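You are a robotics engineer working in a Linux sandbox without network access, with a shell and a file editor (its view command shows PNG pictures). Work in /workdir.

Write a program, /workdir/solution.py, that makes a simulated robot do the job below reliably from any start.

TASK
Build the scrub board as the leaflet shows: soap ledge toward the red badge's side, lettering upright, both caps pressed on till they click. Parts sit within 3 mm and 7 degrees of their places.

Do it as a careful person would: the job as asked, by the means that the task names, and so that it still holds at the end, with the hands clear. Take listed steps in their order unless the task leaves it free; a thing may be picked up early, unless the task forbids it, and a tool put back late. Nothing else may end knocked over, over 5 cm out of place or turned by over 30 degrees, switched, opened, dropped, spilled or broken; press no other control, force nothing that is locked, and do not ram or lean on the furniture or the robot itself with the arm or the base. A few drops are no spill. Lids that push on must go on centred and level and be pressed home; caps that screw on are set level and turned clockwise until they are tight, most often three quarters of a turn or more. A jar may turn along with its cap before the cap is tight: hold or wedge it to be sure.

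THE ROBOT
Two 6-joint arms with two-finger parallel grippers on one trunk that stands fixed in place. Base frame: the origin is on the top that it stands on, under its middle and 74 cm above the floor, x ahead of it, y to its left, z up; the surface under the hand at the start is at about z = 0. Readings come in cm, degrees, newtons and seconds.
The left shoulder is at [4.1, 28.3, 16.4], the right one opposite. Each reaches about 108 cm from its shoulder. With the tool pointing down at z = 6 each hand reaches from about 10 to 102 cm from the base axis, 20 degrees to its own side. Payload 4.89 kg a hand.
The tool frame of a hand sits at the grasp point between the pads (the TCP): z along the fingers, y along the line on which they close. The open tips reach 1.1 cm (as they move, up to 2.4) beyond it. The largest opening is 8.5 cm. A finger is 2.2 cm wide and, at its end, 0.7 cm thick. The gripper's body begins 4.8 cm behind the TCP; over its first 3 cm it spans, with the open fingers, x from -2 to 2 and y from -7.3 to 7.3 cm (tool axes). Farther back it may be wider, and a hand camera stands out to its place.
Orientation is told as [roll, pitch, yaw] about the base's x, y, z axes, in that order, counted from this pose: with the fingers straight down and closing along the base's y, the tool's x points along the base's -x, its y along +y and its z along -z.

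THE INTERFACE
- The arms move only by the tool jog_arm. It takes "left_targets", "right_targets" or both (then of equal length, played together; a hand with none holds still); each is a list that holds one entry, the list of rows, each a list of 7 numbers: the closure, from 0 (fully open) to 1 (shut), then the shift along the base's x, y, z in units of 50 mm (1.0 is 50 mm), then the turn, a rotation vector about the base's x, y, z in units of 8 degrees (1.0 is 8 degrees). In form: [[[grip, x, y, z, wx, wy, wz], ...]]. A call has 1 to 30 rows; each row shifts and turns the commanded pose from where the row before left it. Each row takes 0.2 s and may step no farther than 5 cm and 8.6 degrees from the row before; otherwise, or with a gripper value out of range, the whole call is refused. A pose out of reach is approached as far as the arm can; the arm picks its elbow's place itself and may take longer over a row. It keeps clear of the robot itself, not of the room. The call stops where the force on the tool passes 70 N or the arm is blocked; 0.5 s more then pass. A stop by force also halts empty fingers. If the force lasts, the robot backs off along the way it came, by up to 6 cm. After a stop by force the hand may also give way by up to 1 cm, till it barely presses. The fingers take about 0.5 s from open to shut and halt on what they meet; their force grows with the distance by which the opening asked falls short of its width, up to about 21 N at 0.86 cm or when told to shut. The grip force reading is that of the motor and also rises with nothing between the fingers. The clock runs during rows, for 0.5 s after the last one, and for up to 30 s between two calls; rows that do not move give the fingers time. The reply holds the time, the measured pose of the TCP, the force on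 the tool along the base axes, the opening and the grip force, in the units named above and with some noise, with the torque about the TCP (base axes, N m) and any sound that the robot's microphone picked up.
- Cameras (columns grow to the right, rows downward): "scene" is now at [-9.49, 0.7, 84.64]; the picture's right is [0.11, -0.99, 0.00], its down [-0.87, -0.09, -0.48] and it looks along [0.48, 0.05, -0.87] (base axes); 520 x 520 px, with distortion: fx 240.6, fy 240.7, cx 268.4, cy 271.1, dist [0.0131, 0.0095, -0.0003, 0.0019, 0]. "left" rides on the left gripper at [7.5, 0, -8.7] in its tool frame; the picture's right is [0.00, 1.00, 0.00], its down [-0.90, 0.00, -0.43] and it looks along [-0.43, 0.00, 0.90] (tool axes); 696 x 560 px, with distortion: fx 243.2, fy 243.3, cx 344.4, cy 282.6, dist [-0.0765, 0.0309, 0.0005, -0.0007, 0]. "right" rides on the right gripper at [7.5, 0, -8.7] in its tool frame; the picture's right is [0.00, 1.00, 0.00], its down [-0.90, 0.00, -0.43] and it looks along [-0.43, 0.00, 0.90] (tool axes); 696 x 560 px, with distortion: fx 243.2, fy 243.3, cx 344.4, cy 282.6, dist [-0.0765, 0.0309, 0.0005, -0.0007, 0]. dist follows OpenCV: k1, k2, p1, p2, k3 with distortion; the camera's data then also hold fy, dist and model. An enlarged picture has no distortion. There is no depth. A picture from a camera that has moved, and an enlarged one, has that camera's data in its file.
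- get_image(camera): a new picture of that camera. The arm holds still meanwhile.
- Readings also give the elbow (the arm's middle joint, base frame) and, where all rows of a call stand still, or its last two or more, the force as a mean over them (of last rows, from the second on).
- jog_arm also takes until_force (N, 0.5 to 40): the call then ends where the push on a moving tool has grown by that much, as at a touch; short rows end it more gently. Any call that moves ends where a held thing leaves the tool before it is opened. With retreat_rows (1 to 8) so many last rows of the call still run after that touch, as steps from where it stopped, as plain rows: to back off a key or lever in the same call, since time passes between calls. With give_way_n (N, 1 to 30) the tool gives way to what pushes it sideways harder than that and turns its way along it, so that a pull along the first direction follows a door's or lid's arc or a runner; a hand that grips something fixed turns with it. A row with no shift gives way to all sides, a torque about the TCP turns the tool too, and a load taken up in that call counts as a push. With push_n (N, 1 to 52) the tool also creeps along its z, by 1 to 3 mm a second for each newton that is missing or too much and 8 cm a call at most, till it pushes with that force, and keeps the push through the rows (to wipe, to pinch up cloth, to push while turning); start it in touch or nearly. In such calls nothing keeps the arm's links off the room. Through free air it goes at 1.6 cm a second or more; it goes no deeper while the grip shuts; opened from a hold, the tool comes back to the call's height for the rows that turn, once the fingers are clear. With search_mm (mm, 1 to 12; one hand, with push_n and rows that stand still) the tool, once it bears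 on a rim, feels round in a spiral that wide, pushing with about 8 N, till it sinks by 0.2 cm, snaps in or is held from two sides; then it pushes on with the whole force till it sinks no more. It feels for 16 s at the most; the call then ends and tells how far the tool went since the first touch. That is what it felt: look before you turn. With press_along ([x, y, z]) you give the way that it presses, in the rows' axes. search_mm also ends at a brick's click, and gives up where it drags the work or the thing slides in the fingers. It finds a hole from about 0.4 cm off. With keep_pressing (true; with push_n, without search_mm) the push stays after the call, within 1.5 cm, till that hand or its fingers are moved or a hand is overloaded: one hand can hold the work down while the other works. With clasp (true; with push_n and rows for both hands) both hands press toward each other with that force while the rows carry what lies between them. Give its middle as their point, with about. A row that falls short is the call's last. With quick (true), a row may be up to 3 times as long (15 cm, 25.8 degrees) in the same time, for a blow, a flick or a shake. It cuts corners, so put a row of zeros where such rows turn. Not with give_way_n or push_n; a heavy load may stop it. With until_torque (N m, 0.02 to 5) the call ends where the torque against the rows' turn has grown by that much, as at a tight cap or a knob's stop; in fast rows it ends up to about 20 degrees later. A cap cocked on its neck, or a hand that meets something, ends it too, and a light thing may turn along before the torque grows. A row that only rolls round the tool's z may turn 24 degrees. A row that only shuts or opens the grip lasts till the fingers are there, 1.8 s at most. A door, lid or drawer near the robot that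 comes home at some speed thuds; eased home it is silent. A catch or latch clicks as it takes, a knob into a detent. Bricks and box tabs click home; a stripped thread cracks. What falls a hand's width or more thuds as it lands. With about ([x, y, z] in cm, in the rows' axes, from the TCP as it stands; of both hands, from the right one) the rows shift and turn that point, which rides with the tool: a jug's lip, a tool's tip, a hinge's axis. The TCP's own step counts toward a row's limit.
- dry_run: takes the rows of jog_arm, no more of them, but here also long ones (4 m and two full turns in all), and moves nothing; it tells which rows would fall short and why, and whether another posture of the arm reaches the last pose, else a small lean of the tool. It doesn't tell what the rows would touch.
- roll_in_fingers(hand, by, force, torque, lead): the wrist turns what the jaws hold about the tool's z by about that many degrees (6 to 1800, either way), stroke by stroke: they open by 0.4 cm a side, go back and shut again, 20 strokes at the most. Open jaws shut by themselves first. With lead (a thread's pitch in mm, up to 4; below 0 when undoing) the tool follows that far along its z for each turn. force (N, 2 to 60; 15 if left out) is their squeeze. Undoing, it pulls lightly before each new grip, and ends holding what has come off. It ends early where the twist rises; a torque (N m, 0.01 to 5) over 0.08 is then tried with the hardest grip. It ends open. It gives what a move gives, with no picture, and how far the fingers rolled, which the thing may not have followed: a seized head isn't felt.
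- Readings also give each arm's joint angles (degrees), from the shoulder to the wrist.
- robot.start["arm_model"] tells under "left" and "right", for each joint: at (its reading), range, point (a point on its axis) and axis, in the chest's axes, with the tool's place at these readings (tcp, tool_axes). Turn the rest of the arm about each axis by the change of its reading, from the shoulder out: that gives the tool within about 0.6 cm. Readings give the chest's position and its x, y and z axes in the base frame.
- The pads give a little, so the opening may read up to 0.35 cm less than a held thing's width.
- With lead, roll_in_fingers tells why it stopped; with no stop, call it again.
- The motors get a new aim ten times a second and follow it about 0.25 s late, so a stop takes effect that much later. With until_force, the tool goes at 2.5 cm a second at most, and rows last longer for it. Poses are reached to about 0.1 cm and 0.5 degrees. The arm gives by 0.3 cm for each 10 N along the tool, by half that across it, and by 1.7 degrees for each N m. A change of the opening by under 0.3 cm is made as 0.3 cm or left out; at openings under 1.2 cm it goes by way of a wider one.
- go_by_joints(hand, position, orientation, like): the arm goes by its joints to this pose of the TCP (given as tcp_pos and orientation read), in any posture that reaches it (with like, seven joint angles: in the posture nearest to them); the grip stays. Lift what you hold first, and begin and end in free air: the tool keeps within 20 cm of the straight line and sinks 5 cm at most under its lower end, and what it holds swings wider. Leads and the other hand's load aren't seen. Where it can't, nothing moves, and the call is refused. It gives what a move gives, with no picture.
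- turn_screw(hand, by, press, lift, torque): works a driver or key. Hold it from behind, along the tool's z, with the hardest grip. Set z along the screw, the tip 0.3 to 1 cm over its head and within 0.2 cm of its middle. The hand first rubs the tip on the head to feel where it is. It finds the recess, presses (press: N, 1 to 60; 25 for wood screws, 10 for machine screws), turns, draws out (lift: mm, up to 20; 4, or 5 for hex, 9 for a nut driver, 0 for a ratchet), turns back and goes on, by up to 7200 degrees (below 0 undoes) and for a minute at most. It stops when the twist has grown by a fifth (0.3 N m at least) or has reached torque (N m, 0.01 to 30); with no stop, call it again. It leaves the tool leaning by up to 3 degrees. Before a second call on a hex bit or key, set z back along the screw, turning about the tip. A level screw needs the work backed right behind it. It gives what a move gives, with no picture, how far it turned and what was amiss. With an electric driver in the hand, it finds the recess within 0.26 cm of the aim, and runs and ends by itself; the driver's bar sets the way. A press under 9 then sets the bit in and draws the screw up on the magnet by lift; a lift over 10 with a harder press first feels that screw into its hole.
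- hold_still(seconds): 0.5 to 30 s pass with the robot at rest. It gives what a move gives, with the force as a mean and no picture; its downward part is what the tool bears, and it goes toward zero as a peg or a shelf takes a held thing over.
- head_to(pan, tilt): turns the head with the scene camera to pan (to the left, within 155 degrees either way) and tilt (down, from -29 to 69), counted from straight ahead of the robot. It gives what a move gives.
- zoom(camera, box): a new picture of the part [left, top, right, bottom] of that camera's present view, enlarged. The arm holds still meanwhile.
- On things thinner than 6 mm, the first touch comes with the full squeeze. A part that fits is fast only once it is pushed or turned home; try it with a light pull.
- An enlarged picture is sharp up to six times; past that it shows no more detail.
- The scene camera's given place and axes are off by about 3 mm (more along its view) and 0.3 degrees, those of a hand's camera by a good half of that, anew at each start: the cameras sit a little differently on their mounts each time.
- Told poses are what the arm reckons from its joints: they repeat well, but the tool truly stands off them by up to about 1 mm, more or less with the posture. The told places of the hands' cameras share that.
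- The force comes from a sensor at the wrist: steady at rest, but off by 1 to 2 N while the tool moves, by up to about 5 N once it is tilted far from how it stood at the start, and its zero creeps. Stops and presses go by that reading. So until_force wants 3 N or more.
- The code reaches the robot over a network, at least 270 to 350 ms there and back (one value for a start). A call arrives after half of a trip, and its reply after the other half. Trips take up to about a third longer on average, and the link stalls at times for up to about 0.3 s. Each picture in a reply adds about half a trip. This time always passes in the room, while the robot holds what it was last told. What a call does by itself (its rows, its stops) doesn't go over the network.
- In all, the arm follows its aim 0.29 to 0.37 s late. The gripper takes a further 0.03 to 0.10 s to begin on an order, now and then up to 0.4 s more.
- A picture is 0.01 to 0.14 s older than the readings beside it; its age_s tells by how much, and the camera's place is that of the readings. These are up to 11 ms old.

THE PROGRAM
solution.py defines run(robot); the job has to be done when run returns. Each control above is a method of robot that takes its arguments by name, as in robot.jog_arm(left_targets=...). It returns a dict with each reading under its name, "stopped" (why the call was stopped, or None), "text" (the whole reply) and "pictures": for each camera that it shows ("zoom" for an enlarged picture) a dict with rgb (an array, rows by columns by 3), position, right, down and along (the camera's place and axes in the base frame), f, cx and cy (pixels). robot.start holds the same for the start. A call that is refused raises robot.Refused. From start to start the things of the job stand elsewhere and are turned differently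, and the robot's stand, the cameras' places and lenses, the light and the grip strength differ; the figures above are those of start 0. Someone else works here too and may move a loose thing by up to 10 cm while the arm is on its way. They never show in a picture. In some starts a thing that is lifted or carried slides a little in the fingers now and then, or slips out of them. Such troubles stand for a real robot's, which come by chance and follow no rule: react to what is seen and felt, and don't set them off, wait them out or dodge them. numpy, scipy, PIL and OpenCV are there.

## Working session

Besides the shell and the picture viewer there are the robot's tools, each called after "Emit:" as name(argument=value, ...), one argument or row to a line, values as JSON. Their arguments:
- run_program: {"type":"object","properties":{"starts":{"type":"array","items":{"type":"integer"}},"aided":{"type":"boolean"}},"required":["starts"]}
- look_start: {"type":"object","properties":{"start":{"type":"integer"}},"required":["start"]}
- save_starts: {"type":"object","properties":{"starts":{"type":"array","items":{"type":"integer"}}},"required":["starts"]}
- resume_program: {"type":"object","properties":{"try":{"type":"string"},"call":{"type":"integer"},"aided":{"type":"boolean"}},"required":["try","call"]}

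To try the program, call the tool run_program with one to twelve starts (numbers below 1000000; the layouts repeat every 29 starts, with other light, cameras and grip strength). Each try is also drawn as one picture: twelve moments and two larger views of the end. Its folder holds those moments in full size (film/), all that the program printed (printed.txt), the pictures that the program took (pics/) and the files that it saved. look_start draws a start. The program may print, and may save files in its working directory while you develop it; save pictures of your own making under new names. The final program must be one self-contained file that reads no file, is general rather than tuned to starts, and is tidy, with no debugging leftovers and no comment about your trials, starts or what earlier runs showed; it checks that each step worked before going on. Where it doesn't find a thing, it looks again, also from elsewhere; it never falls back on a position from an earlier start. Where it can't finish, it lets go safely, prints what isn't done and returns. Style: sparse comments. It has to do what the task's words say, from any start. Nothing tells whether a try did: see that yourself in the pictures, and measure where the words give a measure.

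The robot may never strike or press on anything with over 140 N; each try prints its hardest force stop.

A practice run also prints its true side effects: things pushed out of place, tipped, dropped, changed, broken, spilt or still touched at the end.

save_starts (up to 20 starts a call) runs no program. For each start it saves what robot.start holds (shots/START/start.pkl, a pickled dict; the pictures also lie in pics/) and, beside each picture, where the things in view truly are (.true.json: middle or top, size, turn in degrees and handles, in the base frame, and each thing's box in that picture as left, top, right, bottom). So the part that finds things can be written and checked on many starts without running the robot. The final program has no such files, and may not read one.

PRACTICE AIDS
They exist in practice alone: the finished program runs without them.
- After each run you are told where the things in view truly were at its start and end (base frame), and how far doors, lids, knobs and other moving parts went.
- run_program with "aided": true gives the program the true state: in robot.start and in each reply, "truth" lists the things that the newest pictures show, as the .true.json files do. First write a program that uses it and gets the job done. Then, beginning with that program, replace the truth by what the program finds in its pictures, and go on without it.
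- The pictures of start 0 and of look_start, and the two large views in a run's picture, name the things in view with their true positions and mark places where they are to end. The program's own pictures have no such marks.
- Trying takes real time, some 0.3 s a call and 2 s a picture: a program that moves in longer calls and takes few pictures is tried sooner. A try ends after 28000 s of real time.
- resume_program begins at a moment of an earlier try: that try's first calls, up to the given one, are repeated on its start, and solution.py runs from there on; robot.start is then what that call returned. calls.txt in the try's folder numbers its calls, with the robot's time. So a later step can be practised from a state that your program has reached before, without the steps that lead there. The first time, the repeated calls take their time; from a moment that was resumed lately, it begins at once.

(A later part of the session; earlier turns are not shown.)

```bash
cd /workdir; cat src/d_find.py
```

```text
# ---------------------------------------------------------------- finding things

SURE = 0.62
CELL = 0.25
MAP_X, MAP_Y = np.arange(-6, 72, CELL), np.arange(-54, 62, CELL)
MAP = grid(MAP_X, MAP_Y, [0]).reshape(len(MAP_X), len(MAP_Y), 3)


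def ramp(values, low, high):
    return np.clip((values - low) / (high - low), 0, 1)


def table_colour(views):
    """The colour of the commonest hue on the ground."""
    points = MAP[::6, ::6].reshape(-1, 3)
    colours = np.vstack([sample(v.soft, v.project(points[v.sees(points)])) for v in views])
    hues, common = np.diff(np.log(colours + 4)), slice(None)
    for reach in (0.15, 0.08, 0.05, 0.05):
        common = np.linalg.norm(hues - np.median(hues[common], 0), axis=1) < reach
    return np.median(colours[common], 0)


def tints(view, points):
    """Red over green, green over blue and brightness, as logarithms and against the grey table."""
    pixels = view.project(points.reshape(-1, 3)).reshape(*points.shape[:-1], 2)
    r, g, b = np.moveaxis(np.log(sample(view.soft, pixels) + 4) - np.log(view.arm.grey + 4), -1, 0)
    return r - g, g - b, g


COLOURS = {
    'board': lambda rg, gb, light: ramp(rg + gb, 0.3, 0.45),
    'dark': lambda rg, gb, light: ramp(rg + gb, 0.35, 0.2) * ramp(rg + gb, -0.4, -0.2) * ramp(light, 0.0, -0.4),
    'white': lambda rg, gb, light: ramp(abs(rg + gb), 0.2, 0.1) * ramp(light, -0.15, 0.5),
    'zinc': lambda rg, gb, light: ramp(gb, 0.27, 0.12) * ramp(rg, 0.23, 0.1) * ramp(rg + gb, -0.35, -0.15),
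    'panel': lambda rg, gb, light: ramp(gb, 0.26, 0.16) * ramp(rg + gb, -0.1, 0.03) * ramp(light, -0.7, -0.3),
    'wood': lambda rg, gb, light: ramp(rg - gb, 0.0, 0.07) * ramp(rg + gb, 0.13, 0.27) * ramp(rg - gb, 0.36, 0.22),
    'ledge': lambda rg, gb, light: ramp(rg + gb, -0.2, -0.45),
    'rail': lambda rg, gb, light: ramp(gb, -0.06, 0.02) * ramp(rg, 0.25, 0.16) * ramp(light, -0.4, 0.0),
    'table': lambda rg, gb, light: ramp(abs(rg) + abs(gb), 0.15, 0.08) * ramp(abs(light + 0.1), 0.8, 0.6),
    'cap': lambda rg, gb, light: ramp(rg - gb, 0.25, 0.45),
}


def floor_height(board, points):
    local = np.abs(apply(inv(board.T), points))
    return BOARD_TOP * ((local[..., 0] < 32) & (local[..., 1] < 13.5))


class Chart:
    """The views laid over each other on a surface of the given heights."""

    def __init__(self, views, heights, others=()):
        self.layers = []
        points = MAP + np.multiply.outer(heights, Z)
        for v in views:
            coarse = points[2::4, 2::4]
            rays = v.eye - coarse
            seen = v.sees(coarse.reshape(-1, 3), others).reshape(coarse.shape[:2])
            weight = cv2.erode(np.uint8(seen), np.ones((2, 2))) * rays[..., 2] ** 3 / np.linalg.norm(rays, axis=2) ** 5
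            weight = cv2.resize(weight, MAP.shape[1::-1], interpolation=cv2.INTER_NEAREST)
            tint = tints(v, points)
            levels = np.uint8(np.clip(np.dstack(tint) * (200, 200, 80) + 128, 0, 255))
            odd = levels - cv2.medianBlur(levels, 37).astype(np.float32)
            ribs = cv2.blur(np.abs(tint[2] - cv2.GaussianBlur(tint[2], (0, 0), 1.5)), (3, 3))
            standing_out = ramp(np.linalg.norm(odd, axis=2), 4, 16)
            self.layers.append((weight, tint, dict(dark=standing_out, panel=standing_out, rail=ramp(odd[..., 2], 2, 12),
                                                   zinc=ramp(ribs, 0.01, 0.035))))
        self.total = sum(layer[0] for layer in self.layers) + 1e-9

    def evidence(self, colour):
        """Where the colour is. Greys count where they stand out or are ribbed, and pale wood where it is brighter."""
        return np.float32(sum(weight * COLOURS[colour](*tint) * cues.get(colour, 1)
                              for weight, tint, cues in self.layers) / self.total)


def best_places(evidence, inside, around, yaws, count):
    """Where the evidence fills the patches inside, but none of those around: (score, x, y, yaw), best first."""
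    def mean_over(image, b):
        size, centre = np.maximum(np.rint(np.ptp(b, axis=0) / CELL), 1).astype(int), np.rint(b.mean(0) / CELL).astype(int)
        return np.roll(cv2.blur(image, (size[1], size[0])), -centre[:2], (0, 1))

    side, scores = int(np.hypot(*evidence.shape)), []
    for yaw in yaws:
        warp = cv2.getRotationMatrix2D((evidence.shape[1] / 2, evidence.shape[0] / 2), -float(yaw), 1)
        warp[:, 2] += (side - np.array(evidence.shape[::-1])) / 2
        image = cv2.warpAffine(evidence, warp, (side, side))
        fill = sum(mean_over(image, b) for b in inside) / len(inside)
        rims = [mean_over(image, b) for b in around]
        score = fill - (functools.reduce(np.maximum, rims) + sum(rims) / len(rims)) / 2
        scores.append(cv2.warpAffine(score, warp, evidence.shape[::-1], flags=cv2.WARP_INVERSE_MAP | cv2.INTER_LINEAR))
    best, which, places = np.max(scores, 0), np.argmax(scores, 0), []
    tops = np.argwhere((best >= cv2.dilate(best, np.ones((7, 7)))) & (best > 0.08))
    for i, j in sorted(tops, key=lambda p: -best[tuple(p)]):
        x, y = MAP_X[i], MAP_Y[j]
        if all(box_distance(apply(inv(flat(a, b, 0, c)), [[x, y, 0]]), np.array(inside)) > 0.5 for _, a, b, c in places):
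            places.append((best[i, j], x, y, yaws[which[i, j]]))
        if len(places) == count:
            break
    return places


def rim(x, y, ends, sides):
    return ([patch(s * x, s * (x + ends), -y, y) for s in (-1, 1)]
            + [patch(-x, x, s * y, s * (y + sides)) for s in (-1, 1)])


def patch(x0, x1, y0, y1):
    return box(x0, x1, y0, y1, -9, 9)


def colour_share(colour, points, views, others=()):
    """How much of what is seen at these points has the colour."""
    seen = [(v, points[v.sees(points, others)]) for v in views]
    values = [COLOURS[colour](*tints(v, p)) for v, p in seen if len(p)]
    return float(np.concatenate(values).mean()) if values else 0.0


def best_of(things):
    return max(things, key=lambda t: t.score, default=None)


def find_board(views):
    places = best_places(Chart(views, BOARD_TOP).evidence('board'), [patch(-32, 32, -13.5, 13.5)],
                         rim(32, 13.5, 3, 3), np.arange(-135, -45, 2), 1)
    return best_of(fit(Thing('board', flat(x, y, 0, yaw)), (0.5, 0.5, 0.01, 0.01, 0.01, 1), views)
                   for _, x, y, yaw in places)


def find_frame(shape, views, board):
    """Finds the frame by its dark feet. Which side has the badge is left open."""
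    feet = [patch(s * 7.2, s * 10.4, -6.2, 6.2) for s in (-1, 1)]
    around = rim(10.6, 6.4, 1.5, 1.5) + [patch(-7, 7, -6.2, 6.2)]
    chart = Chart(views, floor_height(board, MAP) + 1.0)
    fits = []
    for _, x, y, yaw in best_places(chart.evidence('dark'), feet, around, np.arange(0, 180, 3), 4):
        T = flat(x, y, 0, yaw)
        a, b = floor_height(board, apply(T, [[-8.8, 0, 0], [8.8, 0, 0]]))
        T = at_height(T, (a + b) / 2) @ turn(Y, math.degrees((a - b) / 17.6))
        first = fit(Thing('frame', T, shape), (0.4, 0.4, 0.15, 0.7, 0.7, 2.5), views)
        fits.append(fit(first, (0.2, 0.2, 0.1, 0.7, 0.7, 1), views))
    return best_of(fits)


def find_leaflet(views, board):
    evidence = Chart(views, 0.0).evidence('white')
    evidence[board.gap(MAP.reshape(-1, 3)).reshape(evidence.shape) < 1] = np.percentile(evidence, 70)
    around = [patch(-21, 0, -1.2, 0), patch(0, 21, -1.2, 0), patch(-26, -22, 0, 2), patch(22, 26, 0, 2)]
    places = best_places(evidence, [patch(-21, 21, 0, 2)], around, np.arange(-120, -60, 2), 5)
    first = [fit(Thing('leaflet', flat(x, y, 0.45, yaw) @ turn(X, -30)), (1.5, 0.5, 0.1, 0.4, 0.1, 1.5), views)
             for _, x, y, yaw in places]
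    return best_of(fit(t, (0.4, 0.2, 0.2, 0.5, 0.1, 0.5), views) for t in first)


def resting(kind, x, y, yaw, roll, board, supports=()):
    """A long part as it comes to rest at this place, perhaps over the board's edge or on one of the supports."""
    skin = apply(turn(X, roll), SHAPES[kind].skin)
    middle = (skin.min(0) + skin.max(0)) / 2
    skin = skin[skin[:, 2] < skin[:, 2].min() + 0.01] - middle
    lows = grid(np.linspace(skin[:, 0].min(), skin[:, 0].max(), 33), np.linspace(-1, 1, 5) * np.ptp(skin[:, 1]) / 2, [0])
    ground = apply(flat(x, y, 0, yaw), lows)
    floor = floor_height(board, ground)
    for thing, z in itertools.product([t for t in supports if t.gap(ground).min() < 2], np.arange(0.5, 4, 0.15)):
        floor = np.maximum(floor, z * (thing.gap(ground + z * Z) < 0.05))
    slopes = grid(np.linspace(-0.3, 0.3, 61), np.linspace(-0.4, 0.4, 21), [0])
    heights = (floor - slopes @ lows.T).max(1)
    k = np.argmin(heights + 0.02 * np.abs(slopes).sum(1))
    lean = pose(axes=axes_from(Z - slopes[k], X))
    return Thing(kind, flat(x, y, heights[k], yaw) @ lean @ shift(0, -middle[1], -middle[2] - skin[0, 2]) @ turn(X, roll))


# For each way that a long part can lie: its width and half height on the chart, and its rolls about its length.
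LIES = {
    'zinc': [(1.8, 1.1, (0,)), (2.6, 1.1, (90,))],
    'wood': [(1.8, 1.1, (0, 90))],
    'ledge': [(3.6, 1.1, (0, 180, 90, -90))],
    'panel': [(2.2, 2.6, (0,)), (4.4, 1.1, (90,))],
    'rail': [(3.0, 1.1, (0, 90))],
}


def body_points(thing):
    reach = max(thing.shape.bounds[1, 0] - 1.5, 0.4)
    return thing.place + np.outer(np.linspace(-reach, reach, 15), thing.T[:3, 0])


def nearest_views(views, place, others, count=4):
    points = np.array(place) + grid([-3, 0, 3], [-3, 0, 3], [0])
    worth = [v.sees(points, others).sum() * v.focal[0] / np.linalg.norm(v.eye - place) ** 2 for v in views]
    return [views[i] for i in np.argsort(worth)[::-1][:count] if worth[i] > 0]


def bar_guesses(kind, T, roll, tilt, board, others):
    """The part at rest on the ground and on what lies there, or else leaning at this tilt."""
    guesses = [resting(kind, *T[:2, 3], heading(T), roll, board, supports) for supports in ((), others)]
    if tilt:
        height = guesses[0].T[2, 3] - 0.3 + SHAPES[kind].bounds[1, 0] * math.sin(math.radians(abs(tilt)))
        return [Thing(kind, flat(*guesses[0].T[:2, 3], height, heading(T)) @ turn(Y, tilt) @ turn(X, roll))]
    return guesses[:1 + (distance(guesses[0].T, guesses[1].T) > 0.15)]


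def fit_bar(kind, x, y, yaw, rolls, views, board, others, thorough=False):
    """The best fit of a long part near this place. Fits at rest count for more than free ones."""
    tries, flips = [], (0, 180) if kind == 'ledge' else (0,)
    tilts, asides = ((0, -6, 6, -12, 12), (0, -0.8, 0.8)) if thorough else ((0,), (0,))
    for tilt, aside in itertools.product(tilts, asides):
        if tries and best_of(tries).score > (SURE - 0.04 if tilt else 0.72):
            break
        for roll, flip in itertools.product(rolls, flips):
            for guess in bar_guesses(kind, flat(x, y, 0, yaw + flip) @ shift(y=aside), roll, tilt, board, others):
                free = fit(guess, (0.7, 0.35, 0.35, 4, 1, 2), views, others)
                free = fit(free, (0.25, 0.15, 0.2, 5, 1, 0.7), views, others)
                free.score -= 0.06 if tilt else 0.04
                tries += [free] + [fit(still, (0.2, 0.15, 0.08, 0.3, 0.2, 0.5), views, others) for still in
                                   bar_guesses(kind, flat(*free.place, heading(free.T)), roll, 0, board, others)]
    thing = best_of(tries)
    thing.score *= ramp(colour_share(kind, body_points(thing), views, others), 0.1, 0.5)
    return thing


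def find_bars(kind, count, views, board, others, charts, blanks):
    """Likely places of the long parts of one kind, best first. Blanks are where a close look has shown none."""
    half, places, found = SHAPES[kind].bounds[1, 0], [], []
    for width, height, rolls in LIES[kind]:
        evidence = charts(height).evidence(kind) * free_cells(others)
        inside = [patch(-half + 0.3, half - 0.3, -width / 2, width / 2)]
        around = rim(half + 0.4, width / 2 + 0.3, 3, 1)
        places += [(*p, rolls) for p in best_places(evidence, inside, around, np.arange(0, 180, 4), count + 9)]
    for _, x, y, yaw, rolls in sorted(places, reverse=True):
        if sum(t.score > SURE for t in distinct(found)) < count:
            found.append(fit_bar(kind, x, y, yaw, rolls, nearest_views(views, (x, y, 1), others), board, others))
            if any(t.kind == kind and t.gap(body_points(found[-1])).mean() < 0.7 for t in blanks):
                found[-1].score *= 0.6
    return [t for t in distinct(found) if t.score > 0.25]


def free_cells(things):
    coarse = MAP[1::2, 1::2].reshape(-1, 3) + 1.5 * Z
    free = np.min([t.gap(coarse) for t in things], 0).reshape(len(MAP_X) // 2, -1) > 0.7
    return np.kron(free, np.ones((2, 2), 'f'))


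def distinct(things):
    things = sorted(things, key=lambda t: -t.score)
    return [t for i, t in enumerate(things) if all(o.gap(body_points(t)).mean() > 0.7 for o in things[:i])]


def find_caps(views, others, charts):
    """Red spots of a cap's size, best first."""
    evidence = charts(1.1).evidence('cap') * free_cells(others)
    caps = []
    for score, x, y, _ in best_places(evidence, [patch(-0.8, 0.8, -0.8, 0.8)], rim(1.8, 1.8, 1, 1), [0], 4):
        caps.append(Thing('cap', shift(x, y, 1.5)))
        caps[-1].score = score
    return [t for t in distinct(caps) if t.score > 0.25]


def caps_on(frame, views):
    """A red spot of a cap's size that lies on the frame, beside the dowels."""
    spots = grid(np.arange(-11, 11, 0.4), np.arange(-3, 3, 0.4), np.arange(4, 28, 0.4))
    spots = apply(frame.T, spots[np.hypot(abs(spots[:, 0]) - DOWEL, spots[:, 1]) > 1.6])
    spots = spots[np.minimum(frame.gap(spots) - 0.8, 1.4 - frame.gap(spots - 0.2 * Z)) > 0]
    seen = np.array([v.sees(spots, [frame]) for v in views])
    red = (seen * [COLOURS['cap'](*tints(v, spots)) for v in views]).sum(0) / (seen.sum(0) + 1)
    cap = Thing('cap', pose(spots[red.argmax()]))
    cap.score = 0.5
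    return [cap] if red.max() > 0.7 else []


def wrong_end(cap, views, others):
    """From 0 to 1, how much the views show a dark hole in this cap's top, or none in its open end."""
    def redness(view, points):
        red_over_green, _, green = tints(view, apply(cap.T, points))
        return red_over_green + green

    wrong = [0.0]
    for view, end in itertools.product(views, (-1, 1)):
        middle = grid([-0.15, 0.15], [-0.15, 0.15], [1.05 * end])
        if angle(end * cap.T[:3, 2], view.eye - cap.place) < 55 and view.sees(apply(cap.T, middle), others).all():
            body = np.percentile(redness(view, grid(*[np.linspace(-0.7, 0.7, 5)] * 3)), 70)
            dark = ramp(body - redness(view, middle).mean(), 0.25, 0.6)
            wrong.append(dark if end > 0 else 1 - dark)
    return max(wrong)


def fit_cap(place, views, board, others):
    """The best fit of a cap near this place: upright, on its side, on its bevel or upside down."""
    nearby = place + grid(*[np.linspace(-2, 2, 21)] * 2, np.linspace(-1, 1, 11))
    seen = [v.sees(nearby, others) for v in views]
    red = np.prod([np.where(s, COLOURS['cap'](*tints(v, nearby)), 1) for v, s in zip(views, seen)], 0) * np.any(seen, 0)
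    if red.sum() < 100:
        return Thing('cap', pose(place))
    middle, tries = red @ nearby / red.sum(), []
    for tilt, yaw in [(0, 0), (180, 0), *itertools.product((30, 90, 140), range(0, 360, 45))]:
        thing = Thing('cap', flat(*middle, yaw) @ turn(Y, tilt))
        adjust([thing], [(0.25, 0.25, 0.25, 12, 12, 0.01)], views, others)
        singles = [thing.at(thing.T) for _ in views]
        for single, view in zip(singles, views):
            adjust([single], [(0.08, 0.08, 0.08, 1, 1, 0.01)], [view], others, shares=(1, 0.5, 0.2, 0))
        rim_points = apply(thing.T, thing.shape.edges[:, :3])
        afloat = abs((rim_points[:, 2] - floor_height(board, rim_points)).min())
        thing.score = (np.mean([t.score for t in singles if t.score] or 0)
                       - 0.12 * ramp(afloat, 0.15, 0.45) - 0.25 * wrong_end(thing, views, others))
        tries.append(thing)
    return best_of(tries)


def lettering_up(panel, views, others):
    """Above 0 where the lettering reads upright along the panel's z, below 0 where it is upside down."""
    blanks = np.vstack([grid([-0.4, -0.3, -0.2, 0.93, 1.03, 1.13], [-0.66], np.linspace(-0.4, 0.4, 7)),
                        grid([-2.55, -2.43, -2.3, -1.75, -1.63, -1.5], [-0.66], np.linspace(-0.15, 0.4, 7))])
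    total = 0.0
    for view, face in itertools.product(views, (panel.T, panel.T @ turn(Z, 180))):
        clear, inked = apply(face, blanks), apply(face @ turn(Y, 180), blanks)
        seen = view.sees(clear, [panel, *others]) & view.sees(inked, [panel, *others])
        if seen.any():
            total += (tints(view, clear[seen])[2] - tints(view, inked[seen])[2]).sum() / len(blanks)
    return total


def shows_seated(view, frame, kind, seat):
    """Whether the view shows the top of such a part at this seat, by its edges and its colour.
    A cap need only be on its dowel."""
    shape, T = SHAPES[kind], frame.T @ shift(*seat)
    if kind == 'cap':
        return colour_share(kind, apply(T, grid([-0.4, 0.4], [-0.4, 0.4], [0.4, 0.7, 1])), [view], [frame]) > 0.7
    upper = shape.edges[(abs(shape.edges[:, 3]) > 0.9) & (shape.edges[:, 2] > 0.3)]
    seen = fit(Thing(kind, T, Shape(marks=[upper], filling=shape.solid)), (0.01, 0.05, 0.07, 1, 0.2, 0.2), [view], [frame])
    top = apply(seen.T, grid(np.linspace(-0.7, 0.7, 13), [0], [1]) * shape.bounds[1])
    coloured = kind in ('panel', 'rail') or colour_share(kind, top, [view], [frame]) > 0.5
    return coloured and seen.score > 0.45
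```

```bash
cd /workdir; cat src/z_dev.py; cat dev/r.py; cat dev/ed.py; ls runs; cat lg.sh
```

```text
# DEV
import pickle, sys, time, traceback
MOST_SETBACKS = 10
LOG = []
LINES = []
_print = print
def note(*a):
    LINES.append(' '.join(map(str, a)))
    if not KEEP: open('log.txt', 'a').write(LINES[-1] + '\n')
def print(*a, **k):
    note(*a); _print(*a, **k)
    if sys.exc_info()[0] not in (None, Setback): note(traceback.format_exc()); _print(traceback.format_exc())
def show(T): return '(%.2f %.2f %.2f|%.1f %.1f %.1f)' % (*T[:3, 3], *Rotation.from_matrix(T[:3, :3]).as_euler('ZYX', degrees=True))
def brief(v):
    if isinstance(v, Thing): return '%s %.2f %s' % (v.kind, v.score, show(v.T))
    if isinstance(v, Pick): return brief(tuple(v))
    if isinstance(v, Arm): return v.name
    if isinstance(v, Grasp): return 'G[%s w%.1f c%.1f]' % (show(v.T), v.width, v.cost)
    if isinstance(v, View): return 'view%d' % getattr(v, 'n', -1)
    if isinstance(v, np.ndarray): return show(v) if v.shape == (4, 4) else str(v.round(2)) if v.size < 7 else '..'
    if isinstance(v, (tuple, list)): return '[' + ', '.join(map(brief, v)) + ']'
    if isinstance(v, float): return '%.2f' % v
    return str(v)
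def traced(cls, name, after=None):
    f = getattr(cls, name)
    def g(self, *a, **k):
        r = f(self, *a, **k)
        note('  #%d %s %s -> %s %s' % (len(LOG), name, brief(a), brief(r), after(self, *a) if after else ''))
        return r
    setattr(cls, name, g)
for n in ('inspect', 'plan_drag', 'put_aside', 'plan_handover', 'plan_set_down', 'lower', 'lookout', 'press_cap', 'hand_over'):
    traced(Builder, n)
_fit = fit
FITS = []
def fit(*a, **k):
    t = _fit(*a, **k); FITS.append(t); del FITS[:-4]; return t
_ss = shows_seated
def shows_seated(view, frame, kind, seat):
    r = _ss(view, frame, kind, seat)
    note('  #%d seated? %s %s %s -> %s' % (len(LOG), kind, brief(view), brief(FITS[-1]), r))
    return r
traced(Builder, 'take', lambda s, arm, *a: 'open %.2f last %.2f' % (arm.opening, FITS[-2].score))
_ch = Builder.check_hold
def check_hold(self, arm, views):
    _ch(self, arm, views)
    if views: note('  #%d hold %s %s F %s' % (len(LOG), brief(views), brief(arm.held), brief(self.frame)[6:]))
Builder.check_hold = check_hold
traced(Builder, 'study_frame', lambda s, *a: brief(s.frame) + brief([a.camera_fix for a in s.arms]))
traced(Builder, 'survey', lambda s: '\n      ' + '\n      '.join(brief(t) for t in [s.board] + s.things()))
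VIEWS = []
KEEP = False
import warnings; warnings.filterwarnings('ignore', 'Gimbal')
_look = Builder.look
def look(self, *a):
    v = _look(self, *a); v.n = len(VIEWS); VIEWS.append(v if KEEP else None); return v
Builder.look = look
class Recorder:
    def __init__(self, robot): self.robot, self.start, self.Refused = robot, robot.start, robot.Refused; self.keep('start', {}, robot.start)
    def keep(self, name, k, r):
        LOG.append((name, k, dict(r, pictures={c: {a: b for a, b in p.items() if a != 'rgb'} for c, p in r.get('pictures', {}).items()})))
    def __getattr__(self, name):
        def f(**k):
            r = getattr(self.robot, name)(**k); self.keep(name, k, r)
            notes = [l for l in r['text'].split('\n') if l.startswith(('heard', 'note')) or 'reach' in l or 'would meet' in l]
            if r['stopped'] or notes:
                h = 'left' if 'left_targets' in k else 'right'
                note('  #%d t=%.0f %s | %s | z %.2f F %s' % (len(LOG) - 1, r['time_s'], (r['stopped'] or '').replace('the force on the tool changed by as much as was asked','force').split(';')[0], notes, r[h + '_tcp_pos'][2], r[h + '_contact_force']))
            return r
        return f
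_run = run
def run(robot):
    t0 = time.process_time()
    try: _run(Recorder(robot))
    except Exception as e:
        if type(e).__name__ == 'EndOfTape': raise
        print(traceback.format_exc())
    finally:
        pickle.dump(LOG, open('log.pkl', 'wb'))
        import resource
        print('cpu %.0f' % (time.process_time() - t0), 'MB', resource.getrusage(0).ru_maxrss >> 10)
# replay of a recorded run: B=replay('runs/010_start17', upto=call)
exec(open('/workdir/dev/v.py').read())
exec(open('/workdir/src/z_dev.py').read())
KEEP=True
class EndOfTape(BaseException): pass
class Tape:
    class Refused(Exception): pass
    def __init__(s,d,upto):
        s.tape=pickle.load(open(d+'/log.pkl','rb')); s.upto=upto; s.i=0
        s.files=[f for f in sorted(glob.glob(d+'/pics/*.png')) if not os.path.basename(f).startswith('000')]
        s.files.sort(key=lambda f:int(os.path.basename(f).split('_')[0]))
        s.start=s.tape[0][2]; s.k=0
        for c,p in s.start['pictures'].items(): p['rgb']=cv2.imread(f'{d}/pics/000_{c}.png')[...,::-1].copy()
    def __getattr__(s,name):
        def f(**k):
            s.i+=1
            if s.i>=min(len(s.tape),s.upto+1): raise EndOfTape()
            n,a,r=s.tape[s.i]
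            if n!=name: print('diverged at',s.i,n,name); raise EndOfTape()
            for c,p in r['pictures'].items(): p['rgb']=cv2.imread(s.files[s.k])[...,::-1].copy(); s.k+=1
            return r
        return f
def rundir(d): return d if '/' in str(d) else sorted(glob.glob(f'/workdir/runs/*_start{d}'))[-1]
def replay(d,upto=10**9,quiet=True):
    import io,contextlib
    LOG.clear(); VIEWS.clear(); LINES.clear()
    B=Builder(Recorder(Tape(rundir(d),upto)))
    try:
        with contextlib.redirect_stdout(io.StringIO() if quiet else sys.stdout): B.build()
    except EndOfTape: pass
    return B
def all_views(d,most=10**9):
    """every picture of a run as a View, without running the logic"""
    t=Tape(rundir(d),10**9); R=Room(t.start); out=[]
    for i,(n,a,r) in enumerate(t.tape[1:],1):
        if len(out)>=most: break
        for arm in R.arms:
            if arm.name+'_tcp_pos' in r: arm.read(r)
        for c,p in r['pictures'].items():
            p['rgb']=cv2.imread(t.files[t.k])[...,::-1].copy(); t.k+=1
            
            if a['camera']=='scene': continue
            arm=R.arms[a['camera']=='right']; v=R.view(arm,arm.tool,p); v.call=i; v.n=len(out); out.append(v)
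    for arm in R.arms: arm.grey=table_colour([v for v in out[:8] if v.arm is arm])
    return R,out
def calibrated(s,most=10**9):
    import re
    R,V=all_views(s,most); L=open(rundir(s)+'/log.txt').read().split('\n')
    fx=re.findall(r'\[([-0-9. e]+)\]',[l for l in L if 'study_frame' in l][0].split(')')[-1])
    for a,f in zip(R.arms,fx): a.camera_fix=np.array(f.split(),float)
    for v in V: v.correct()
    R.board=fit(true_room(int(rundir(s).split('start')[-1])).board,(0.5,0.5,0.01,0.01,0.01,1),V[:8])
    return R,V
def P(text):
    import re
    p=np.array(re.split(r'[ |]+',text.strip()),float); return pose(p[:3],Rotation.from_euler('ZYX',p[3:],degrees=True).as_matrix())
def sub(f,a,b,n=1):
    f='/workdir/src/'+f; s=open(f).read(); assert s.count(a)>=1,(f,a); open(f,'w').write(s.replace(a,b) if n==0 else s.replace(a,b,n))
def cut(f,a,b,new):
    f='/workdir/src/'+f; s=open(f).read(); i=s.index(a); j=s.index(b,i+1) if b else len(s); open(f,'w').write(s[:i]+new+s[j:])
002_start1
004_start0
005_start0
006_start0
007_start0
008_start0
009_start100
009_start101
009_start102
009_start103
009_start104
009_start105
009_start106
009_start107
009_start108
009_start109
009_start110
009_start111
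010_start17
011_start17
012_start17
013_start17
013_start3
014_start17
015_start17
016_start17
016_start2
016_start22
016_start28
017_start203
017_start204
017_start205
017_start206
017_start208
017_start211
017_start215
017_start231
018_start235
018_start241
018_start242
018_start244
018_start251
018_start252
018_start253
018_start256
019_start205
019_start215
019_start235
019_start244
019_start251
019_start252
019_start253
019_start256
020_start290
020_start291
020_start293
020_start296
020_start299
020_start303
020_start311
020_start314
021_start294
021_start295
021_start297
021_start298
021_start300
021_start301
021_start328
021_start340
022_start443
022_start447
022_start449
022_start450
022_start451
022_start453
022_start454
022_start457
022_start458
022_start460
022_start461
022_start462
#!/bin/sh
# lg.sh start [from] [to] : compact log
d=$(ls -d /workdir/runs/*_start$1 | tail -1)
sed -n "${2:-1},${3:-9999}p" $d/log.txt | sed -E 's/ypr //g; s/ +/ /g; s/\[ /[/g; s/ \]/]/g; s/-> None //; s/view//g; s/left hand out of reach, approached as far as the arm can//' | cut -c1-${W:-200}
```

```bash
cd /workdir; cat src/e_room.py
```

```text
# ---------------------------------------------------------------- planning

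Grasp = collections.namedtuple('Grasp', 'T width cost skew firm', defaults=(0, True))
Pick = collections.namedtuple('Pick', 'arm grasp opening cost drag', defaults=(None,))
BACK_OFF = shift(z=-6)
SKIM = shift(z=1.2)
PITCHES = (0, 10, -10, 20, -20, 30, -30, 42, -42)
CLEARANCES = ((0, 0.7, 2.0), (3, 0.25, 1.3), (8, 0.05, 0.9))  # cost, margin round the hand, play in the fingers
ENTRY_GAP = 0.7
LONGEST_SLIDE = 9.6
SELF_MARGIN = 4.3
TABLE = Thing('table', pose(), Shape(envelope=[box(-60, 140, -140, 140, -20, 0)]))
MAST = [box(-14, 8.2, -3, 3, 6.5, 12.5), box(-20, 3, -3, 3, 0, 25), box(-20, -1, -3, 3, 25, 70),
        *(box(-x, x, -y, y, 0, 10) for x, y in ((5.6, 3.2), (4.6, 4.6), (3.2, 5.6)))]
WALLS = [box(36.5, 99, -99, 99, 0, 99), box(-99, 99, -140, -77, 0, 99), box(-99, 99, 80, 140, 0, 99)]
SHELF, LAUNDRY = box(5, 99, -99, 99, 66.5, 99), box(-22, 99, 50, 99, 0, 16)


def fixtures(x, y):
    """What to keep off: the robot's mast, and the furniture round a parts board at this place."""
    return Thing('fixtures', pose(), Shape(envelope=[*MAST, *(b + (x, y, 0) for b in (*WALLS, SHELF, LAUNDRY))]))


def sphere_gap(a, b):
    return (np.linalg.norm(a[:, None, :3] - b[:, :3], axis=2) - a[:, None, 3] - b[:, 3]).min()


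def lean(T):
    return angle(T[:3, 2], -Z)


def cap_grasps():
    for yaw, pitch in itertools.product(range(0, 360, 15), range(-180, 180, 15)):
        tilt = math.radians(min(abs(pitch), 180 - abs(pitch), 45))
        depth = min(0.55, (0.9 - 1.1 * math.sin(tilt)) / math.cos(tilt))
        for lift, aside in itertools.product((0, 0.5) if depth > 0.2 else (0,), (0, 0.55, -0.55)):
            T = turn(Z, yaw) @ turn(Y, pitch) @ DOWN @ shift(aside, 0, depth - lift - tip_reach(2.2))
            yield Grasp(T, 2.2, abs(pitch) / 10 + 4 * lift + 6 * abs(aside))
    for yaw, flip, depth in itertools.product(range(0, 360, 15), (90, -90), (0.5, 0.05)):
        yield Grasp(turn(Z, yaw) @ turn(X, flip) @ shift(z=depth - tip_reach(2.1)), 2.1, 14 - depth)


def bar_grasps(kind):
    for roll, yaw in itertools.product((0, 90, 180, -90), (0, 180)):
        side = turn(X, roll) @ turn(Z, yaw)
        corners = apply(inv(side), Thing(kind, pose()).corners)
        (end, y0, z0), (_, y1, z1) = corners.min(0), corners.max(0)
        offsets = (2.3, 3, 1.6, 0, -2.3, -3, 4.5, -4.5) if roll % 180 == 0 else (-3, 3, -4.5, 4.5, 0)
        lifts = (1.5, 2.6) if z1 - z0 > 3 else (0.45, 1.1, 1.47) if z1 - z0 > 1.95 else (0.32, 0.7, 0.85)
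        for (rank, offset), (high, lift), pitch, skew in itertools.product(
                enumerate((*offsets, end + 2, -end - 2, end + 1.1, -end - 1.1)), enumerate(lifts), PITCHES, (0, 12, -12)):
            lift += np.sin(np.radians(np.abs([pitch, skew]))) @ (1.1, (y0 - y1) / 2)
            tips = shift(offset, (y0 + y1) / 2, z0 + lift)
            T = side @ tips @ turn(Y, pitch) @ DOWN @ shift(z=-tip_reach(y1 - y0))
            if high < 2 or abs(pitch) < 15:
                yield Grasp(T, y1 - y0, rank / 2 + 2.5 * high + abs(pitch) / 7 + abs(skew) / 3, skew, abs(offset) < 4 and high < 2)


@functools.cache
def grasps_of(kind):
    """The ways to hold a part, as tool poses in the part's frame, the handiest first.
    Only a firm grasp, near the middle, keeps the part from swinging down."""
    return sorted(cap_grasps() if kind == 'cap' else bar_grasps(kind), key=lambda g: g.cost)


def handy_grasps(part):
    """The best few of the firm grasps from above; a cap's lean toward its top."""
    reach = 49 if part.kind == 'cap' else 33
    grasps = [g for g in grasps_of(part.kind) if g.firm and not g.skew and lean(part.T @ g.T) < reach
              and abs((part.T @ g.T)[2, 1]) < 0.3]
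    return [g for g in grasps[:24] if part.kind != 'cap' or g.cost < grasps[0].cost + 1]


def grasp_pose(part, grasp):
    """Where the tool closes. With a skew, the pads roll the part into line."""
    return part.T @ turn(X, grasp.skew) @ grasp.T


def same_looks(kind):
    """The turns that leave a part as it was."""
    if kind == 'cap':
        return [turn(Z, a) for a in range(0, 360, 30)]
    return [pose(), turn(Z, 180), turn(X, 180), turn(Y, 180)][:{'ledge': 1, 'panel': 2}.get(kind, 4)]


def entry_height(kind, seat):
    """How far above its seat a part is just clear of the frame."""
    top = DOWEL_TOP if kind in ('rail', 'cap') else POST_TOP
    return top + ENTRY_GAP - seat[2] - SHAPES[kind].bounds[0, 2]


class Room:
    """What is known of the things on the table, and the free ways between them."""

    def __init__(self, start):
        self.arms = [Arm(name, start) for name in ('left', 'right')]
        self.fixtures = fixtures(32, 3)
        self.board = self.frame = self.leaflet = self.bare = None
        self.loose = []

    def other(self, arm):
        return self.arms[arm is self.arms[0]]

    def things(self, but=None):
        return [t for t in (self.frame, self.leaflet, *self.loose) if t and t is not but]

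    def hand(self, T, opening):
        return Thing('hand', T, hand_shape(round(opening, 1)))

    def view(self, arm, T, picture=None, rival=None):
        other, links = self.other(arm), arm.links(T)
        blockers = [Thing('hand', T, Shape(envelope=hand_boxes(arm.opening)[:-1])),
                    self.hand(*(rival or (other.tool, other.opening))), self.fixtures]
        spheres = np.vstack([(arm.spheres if links is None else links)[:WRIST.start],
                             other.links(rival[0]) if rival else other.spheres])
        told = T @ arm.mount if picture is None else camera_pose(picture)
        return View(picture or arm.picture, told, arm, T, blockers, spheres)

    def is_free(self, arm, T, opening, margin=0.8, but=None, load=None, rival=None, load_margin=-0.2):
        """Whether the arm fits at this pose. The other arm is at the rival's pose and opening, or where it is now."""
        other, links = self.other(arm), arm.links(T)
        rival_links = other.spheres if rival is None else other.links(rival[0])
        if links is None or rival_links is None:
            return False
        if min(sphere_gap(links[WRIST], links[UPPER_ARM]), sphere_gap(links[MOVING], rival_links)) < SELF_MARGIN:
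            return False
        hand, spheres = self.hand(T, opening), np.vstack([rival_links, links[UPPER_ARM]])
        if not hand.is_clear_of(spheres[:, :3], spheres[:, 3] + SELF_MARGIN - 0.4):
            return False
        points, centres, radii = apply(T, hand.shape.skin), links[MOVING, :3], links[MOVING, 3]
        if not all(t.is_clear_of(points, 0.08) and t.is_clear_of(centres, radii + 1) for t in (TABLE, self.board) if t):
            return False
        things = [*self.things(but), self.fixtures, self.hand(*(rival or (other.tool, other.opening)))]
        if not all(t.is_clear_of(points, margin) and t.is_clear_of(centres, radii + margin + 0.5) for t in things):
            return False
        load = load and load.at(T @ load.T)
        return not load or (load.is_clear_of(spheres[:, :3], spheres[:, 3] - 1.5)
                            and all(t.is_clear_of(apply(load.T, load.shape.skin), load_margin) for t in things))

    def climb(self, arm, T, opening, **checks):
        """A free straight way from this pose to the height of travel."""
        for direction in (Z, -T[:3, 2], *(Z + 0.4 * d for d in (X, Y, -Y, -X)), Z + 0.7 * X):
            top = shift(*direction * (TRAVEL_Z - T[2, 3]) / max(direction[2], 0.3)) @ T
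            path = straight(T, top, 2.5)
            if all(self.is_free(arm, P, opening, **checks) for P in path):
                return path
        return None

    def way(self, arm, goal, opening, but=None):
        """A free way for the arm and its load to the goal: straight if it is near, else over the things."""
        start, checks = arm.aim, dict(margin=0.25, but=but, load=arm.held)
        path = straight(start, goal, 2.5)
        if len(path) < 7 and all(self.is_free(arm, P, opening, **checks) for P in path):
            return path
        up = self.climb(arm, start, opening, **checks) or straight(start, at_height(start, max(start[2, 3] * bool(arm.held), TRAVEL_Z)), 2.5)
        down = self.climb(arm, goal, opening, **checks)
        if down is None:
            return None
        levels = [upright_tool(*T[:3, 3], heading(T @ DOWN)) for T in (up[-1], down[-1])]
        wide = [shift(y=12 * arm.side) @ T for T in (up[-1], down[-1])]
        detours = [[], levels, [arm.home], [upright_tool(45, 15 * arm.side, TRAVEL_Z)], wide[:1], wide[1:], wide]
        for room, stops in itertools.product((1.8, -0.2) if arm.held else (0,), detours):
            stops = [up[-1], *stops, down[-1]]
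            legs = [arm.route(A, B) for A, B in zip(stops, stops[1:])]
            if None not in legs and all(self.is_free(arm, P, opening, load_margin=room, **checks) for leg in legs for P in leg):
                return (up if distance(start, up[-1]) > 0.3 else []) + sum(legs, []) + down[-2::-1] + [goal]
        return None

    def parked(self, arm):
        return self.other(arm).home, FULL_OPENING

    def viewpoint(self, arms, points, eye, but=None, yaw=None, rivals=None):
        """The arm and tool pose with the best sight of the points from about this eye.
        The other arm is parked, or else moves between the rivals' poses."""
        options, steps = [], [-12, -6, 0, 6, 12] if rivals else [-6, 0, 6]
        for arm, a, step in itertools.product(arms, range(0, 360, 45), grid(steps, steps, [0])):
            T = upright_tool(0, 0, TRAVEL_Z, a + (yaw or 0))
            T[:2, 3] += (eye + step - (T @ arm.mount)[:3, 3])[:2]
            if arm.links(T) is not None:
                turning = abs(arm.twist(T) - (arm.twist(arm.aim) or 0)) if yaw is None else 8 * min(a, 360 - a)
                options.append((0.012 * np.linalg.norm(step) + turning / 1200 + 0.15 * (arm is not arms[0]), arm, T))
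        best = (-9, None, None)
        for cost, arm, T in sorted(options, key=lambda o: o[0]):
            others = rivals or [self.parked(arm)]
            if 1 - cost > best[0] and all(self.is_free(arm, T, FULL_OPENING, rival=rival) for rival in others):
                sight = self.view(arm, T, rival=others[0]).sees(points, self.things(but)).mean()
                if sight - cost > best[0] and (not rivals or self.way(arm, T, arm.opening)):
                    best = sight - cost, arm, T
        return best[1:]

    def lookout(self, holder, T, seat):
        """Where the other hand sees a part that the holder has over its seat, and stays out of the holder's way."""
        arm, load = self.other(holder), holder.held.at(T @ holder.held.T)
        points = np.vstack([load.corners, apply(self.frame.T, grid([-9, 9], [-1.3, 1.3], [21, 24]))])
        eye = load.place + 28 * unit((arm.base - load.place) * (1, 1, 0))
        depth = min(entry_height(load.kind, seat), 12)
        rivals = [(shift(*step) @ T, holder.opening) for step in (0 * Z, -depth * Z, 2 * unit(eye - load.place))]
        return self.viewpoint([arm], points, eye, self.frame, rivals=[r for r in rivals if holder.links(r[0]) is not None])[1]

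    def seating(self, arm, kind, grip, width, seat, margin=0.15):
        """The part's pose in the frame when seated with this grip, and how far above it the hand has to let go."""
        def is_free(T, height):
            P = shift(*self.frame.T[:3, 2] * height) @ T
            return self.is_free(arm, P, width + 1.6, margin, rival=self.parked(arm))

        options, top = [], entry_height(kind, seat) + 1
        slide = min(LONGEST_SLIDE, top - 3.5) if kind in ('zinc', 'wood') else 0
        for look in same_looks(kind):
            T = self.frame.T @ shift(*seat) @ look @ grip
            if lean(T) < 44 and arm.links(T) is not None:
                options.append((abs(arm.twist(T)), shift(*seat) @ look, T))
        for _, seated, T in sorted(options, key=lambda o: o[0]):
            if all(is_free(T, height) for height in np.arange(slide, top + 1, 1.0)):
                return seated, min(itertools.takewhile(lambda h: is_free(T, h), np.linspace(slide, 0, 33)))
        return None

    def way_in(self, arm, seated):
        """Dips one end of a slanted part in its groove, shifts it home and levels it, so that the other end fits."""
        flush = shift(z=entry_height(arm.held.kind, seated[:3, 3]) - ENTRY_GAP) @ seated @ inv(arm.held.T)
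        for end in np.array([-1, 1]) * (1 if flush[0, 3] > 0 else -1):
            corner = shift(8 * end, 0, POST_TOP)
            stops = [self.frame.T @ shift(out * end, 0, -depth) @ corner @ turn(Y, slant * end) @ inv(corner) @ flush
                     for out, depth, slant in ((-0.25, -ENTRY_GAP, 5), (-0.25, 0.7, 5), (0.08, 0.7, 5), (0.12, 0.9, 0), (0, 1.2, 0))]
            if all(self.is_free(arm, T, arm.opening, 0.1) for T in stops):
                break
        return stops

    def reaches(self, arm, part, grasp, opening, margin):
        T, checks = grasp_pose(part, grasp), dict(margin=margin, but=part, rival=self.parked(arm))
        return (all(self.is_free(arm, P, opening, **checks) for P in (T, *straight(T, T @ BACK_OFF, 2)))
                and self.climb(arm, T @ BACK_OFF, opening, **checks) is not None)

    def lifts(self, pick, part):
        return self.climb(pick.arm, grasp_pose(part, pick.grasp), pick.grasp.width, margin=0.05, but=part,
                          load=part.at(inv(pick.grasp.T)), rival=self.parked(pick.arm)) is not None

    def picks(self, part, grasps, clearances=CLEARANCES, wanted=lambda grasp: True):
        """Those of the grasps that an arm can reach: the roomy ones first, then the tight ones."""
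        options = []
        for arm, grasp in itertools.product(self.arms, grasps):
            T = grasp_pose(part, grasp)
            level = 0.15 if part.kind == 'cap' else abs((part.T @ grasp.T)[2, 1]) if grasp.skew else 0.6
            if lean(T) < 49 and abs(T[2, 1]) < level and arm.wrist(T[:3, 3], T[:3, 2]):
                options.append((grasp.cost + abs(arm.twist(T)) / 200 + 0.6 * (arm.side * part.place[1] < 0), arm, grasp))
        options.sort(key=lambda o: o[0])
        for (extra, margin, play), (cost, arm, grasp) in itertools.product(clearances, options):
            if wanted(grasp) and self.reaches(arm, part, grasp, grasp.width + play, margin):
                yield Pick(arm, grasp, grasp.width + play, cost + extra)

    def is_handy(self, part, grasps):
        return any(self.lifts(pick, part) for pick in self.picks(part, grasps, CLEARANCES[:1]))

    def plan_pick(self, part, seat=None):
        """How to pick a part up: if there is one, with a grasp by which it can go straight to its seat."""
        def suits(grasp):
            return seat and min(lean(look @ grasp.T) for look in same_looks(part.kind)[:4]) < 36

        detour = None
        for pick in self.picks(part, [g for g in grasps_of(part.kind) if g.firm], wanted=lambda g: not detour or suits(g)):
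            if self.lifts(pick, part):
                if not seat or suits(pick.grasp) and self.seating(pick.arm, part.kind, pick.grasp.T, pick.grasp.width, seat, 0.35):
                    return pick
                detour = detour or pick._replace(cost=pick.cost + 30)
        return detour

    def plan_drag(self, part):
        """How to drag a part, just off the ground, to a place where it can be picked up."""
        picks = list(itertools.islice(self.picks(part, grasps_of(part.kind)), 12))
        moves = sorted(grid(range(-12, 13, 3), range(-12, 13, 3), (0, 25, -25, 50, -50)), key=lambda m: math.hypot(*m / (1, 1, 6)))
        roll = max((0, 90, 180, -90), key=lambda roll: (part.T @ turn(X, -roll))[2, 2])
        rest = copy.copy(self)
        rest.loose = [t for t in self.loose if t is not part]
        for x, y, yaw in moves[1:] if picks else ():
            drag = shift(x, y) @ shift(*part.place) @ turn(Z, yaw) @ shift(*-part.place)
            moved = part.at(drag @ part.T)
            if not all(t.is_clear_of(apply(moved.T, part.shape.skin), 2.5) for t in (*rest.things(), self.fixtures)):
                continue
            pick = next((p for p in picks if self.drags(p, part, drag)), None)
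            if part.kind != 'cap':
                moved.T = flat(*moved.T[:3, 3], heading(moved.T)) @ turn(X, roll)
            moved.T = shift(z=BOARD_TOP + 0.1 - moved.corners[:, 2].min()) @ moved.T
            if pick and rest.is_handy(moved, handy_grasps(moved)):
                return pick._replace(drag=drag)
        return None

    def drags(self, pick, part, drag):
        T = SKIM @ grasp_pose(part, pick.grasp)
        overlap = min(t.gap(apply(part.T, part.shape.skin)).min() for t in (*self.things(part), self.fixtures))
        checks = dict(margin=0.05, but=part, rival=self.parked(pick.arm), load=part.at(inv(T) @ shift(z=0.2) @ part.T),
                      load_margin=min(overlap, 0) - 0.2)
        return (self.is_free(pick.arm, drag @ T, pick.grasp.width + 1.6, **checks)
                and all(self.is_free(pick.arm, P, pick.grasp.width, **checks) for P in straight(T, drag @ T, 1.0, 5.0)))

    def plan_handover(self, giver, seat):
        """Where the giver holds out its part, and the grasp with which the other hand takes it at right angles."""
        taker, held = self.other(giver), giver.held
        grip = inv(held.T)
        grasps = [g for g in grasps_of(held.kind) if not g.skew and abs(g.T[0, 2]) < 0.01 and abs(angle(g.T[:3, 2], grip[:3, 2]) - 90) < 25
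                  and 5 < abs(g.T[0, 3] - grip[0, 3]) < 8]
        direct = [g for g in grasps if self.seating(taker, held.kind, g.T, g.width, seat, 0.35)]
        places = sorted(grid(range(22, 50, 5), range(-24, 25, 6), (14, 22, 30, 36)), key=lambda p: p[2] + abs(p[1]) / 4)
        for grasp, place, yaw in itertools.product((direct or grasps)[:4], places, (0, 25, -25)):
            both = pose(axes=axes_from(grip[:3, 2] + grasp.T[:3, 2], grip[:3, 2] - grasp.T[:3, 2]))
            P = flat(*place, yaw - 90 * giver.side) @ turn(X, 180) @ inv(both)
            given, taken, opening = P @ grip, P @ grasp.T, grasp.width + 2
            if (all(self.is_free(giver, T, giver.opening + 1.6, 0.5, rival=(taken, grasp.width)) for T in (given, given @ BACK_OFF))
                    and all(self.is_free(taker, T, opening, 0.5, rival=(given, giver.opening)) for T in (taken, taken @ BACK_OFF))
                    and self.is_free(giver, given, giver.opening, 2, load=held, rival=self.parked(giver))
                    and self.climb(giver, given @ BACK_OFF, giver.opening + 1.6, rival=(taken, grasp.width), margin=0.3)
                    and self.climb(taker, taken @ BACK_OFF, opening, rival=(given, giver.opening), margin=0.3)
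                    and self.way(giver, given, giver.opening)):
                return given, grasp
        return None

    def plan_set_down(self, arm):
        """The tool pose that sets the held part on a free spot from which it can be picked up well.
        A cap is set down more upright than it was."""
        held, grip = arm.held, inv(arm.held.T)
        if held.kind == 'cap':
            pitch = angle(grip[:3, 2], -Z)
            tilt = max(pitch - 45, 0) if pitch < 68 else max(pitch - 45, 90) if pitch < 155 else 180
            rest = turn(grip[:3, 1] * np.sign(np.cross(grip[:3, 2], -Z) @ grip[:3, 1] + 1e-9), tilt)
        else:
            rest = min((turn(X, roll) for roll in (0, 90, 180, -90)), key=lambda R: lean(R @ grip))
        low = min(apply(rest, held.shape.edges[:, :3])[:, 2].min(),
                  apply(rest @ grip, self.hand(grip, arm.opening).shape.skin)[:, 2].min() + 0.1)
        things, handy = [*self.things(), self.fixtures], handy_grasps(held.at(rest))
        spots = grid(np.arange(14, 62, 3), np.arange(-38, 46, 3), [0])
        spots[:, 2] = floor_height(self.board, spots) - low
        remote = np.linalg.norm(spots - (36, 24 * arm.side, 0), axis=1) + 12 * (floor_height(self.board, spots) == 0)
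        gaps = np.min([t.gap(spots) for t in things], 0)
        for room, k, yaw in itertools.product((9, 5, 2.5), np.argsort(remote), (0, 90, 180, 270, 45, 135, 225, 315)):
            if gaps[k] > room:
                part = held.at(flat(*spots[k], heading(self.board.T) + yaw) @ rest)
                T, skin = part.T @ grip, apply(part.T, held.shape.skin)
                if (self.is_bare(part) and all(t.is_clear_of(skin, room) for t in things)
                        and self.is_free(arm, shift(z=0.3) @ T, arm.opening + 1.6)
                        and self.is_handy(part, handy) and self.way(arm, shift(z=2) @ T, arm.opening)):
                    return T
        return None

    def is_bare(self, part):
        """Whether the part would stand wholly on the flat of the board, or wholly on table that was seen to be empty."""
        ground = apply(part.T, part.shape.skin) * (1, 1, 0)
        ground = np.vstack([ground + step for step in grid([-1, 1], [-1, 1], [0])])
        heights = floor_height(self.board, ground)
        if heights.any():
            return heights.all() and self.board.is_clear_of(ground + 1.5 * Z, 0.3)
        cells = np.rint((ground - MAP[0, 0])[:, :2] / CELL).astype(int)
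        return self.bare[tuple(np.clip(cells, 0, np.array(self.bare.shape) - 1).T)].all()
```

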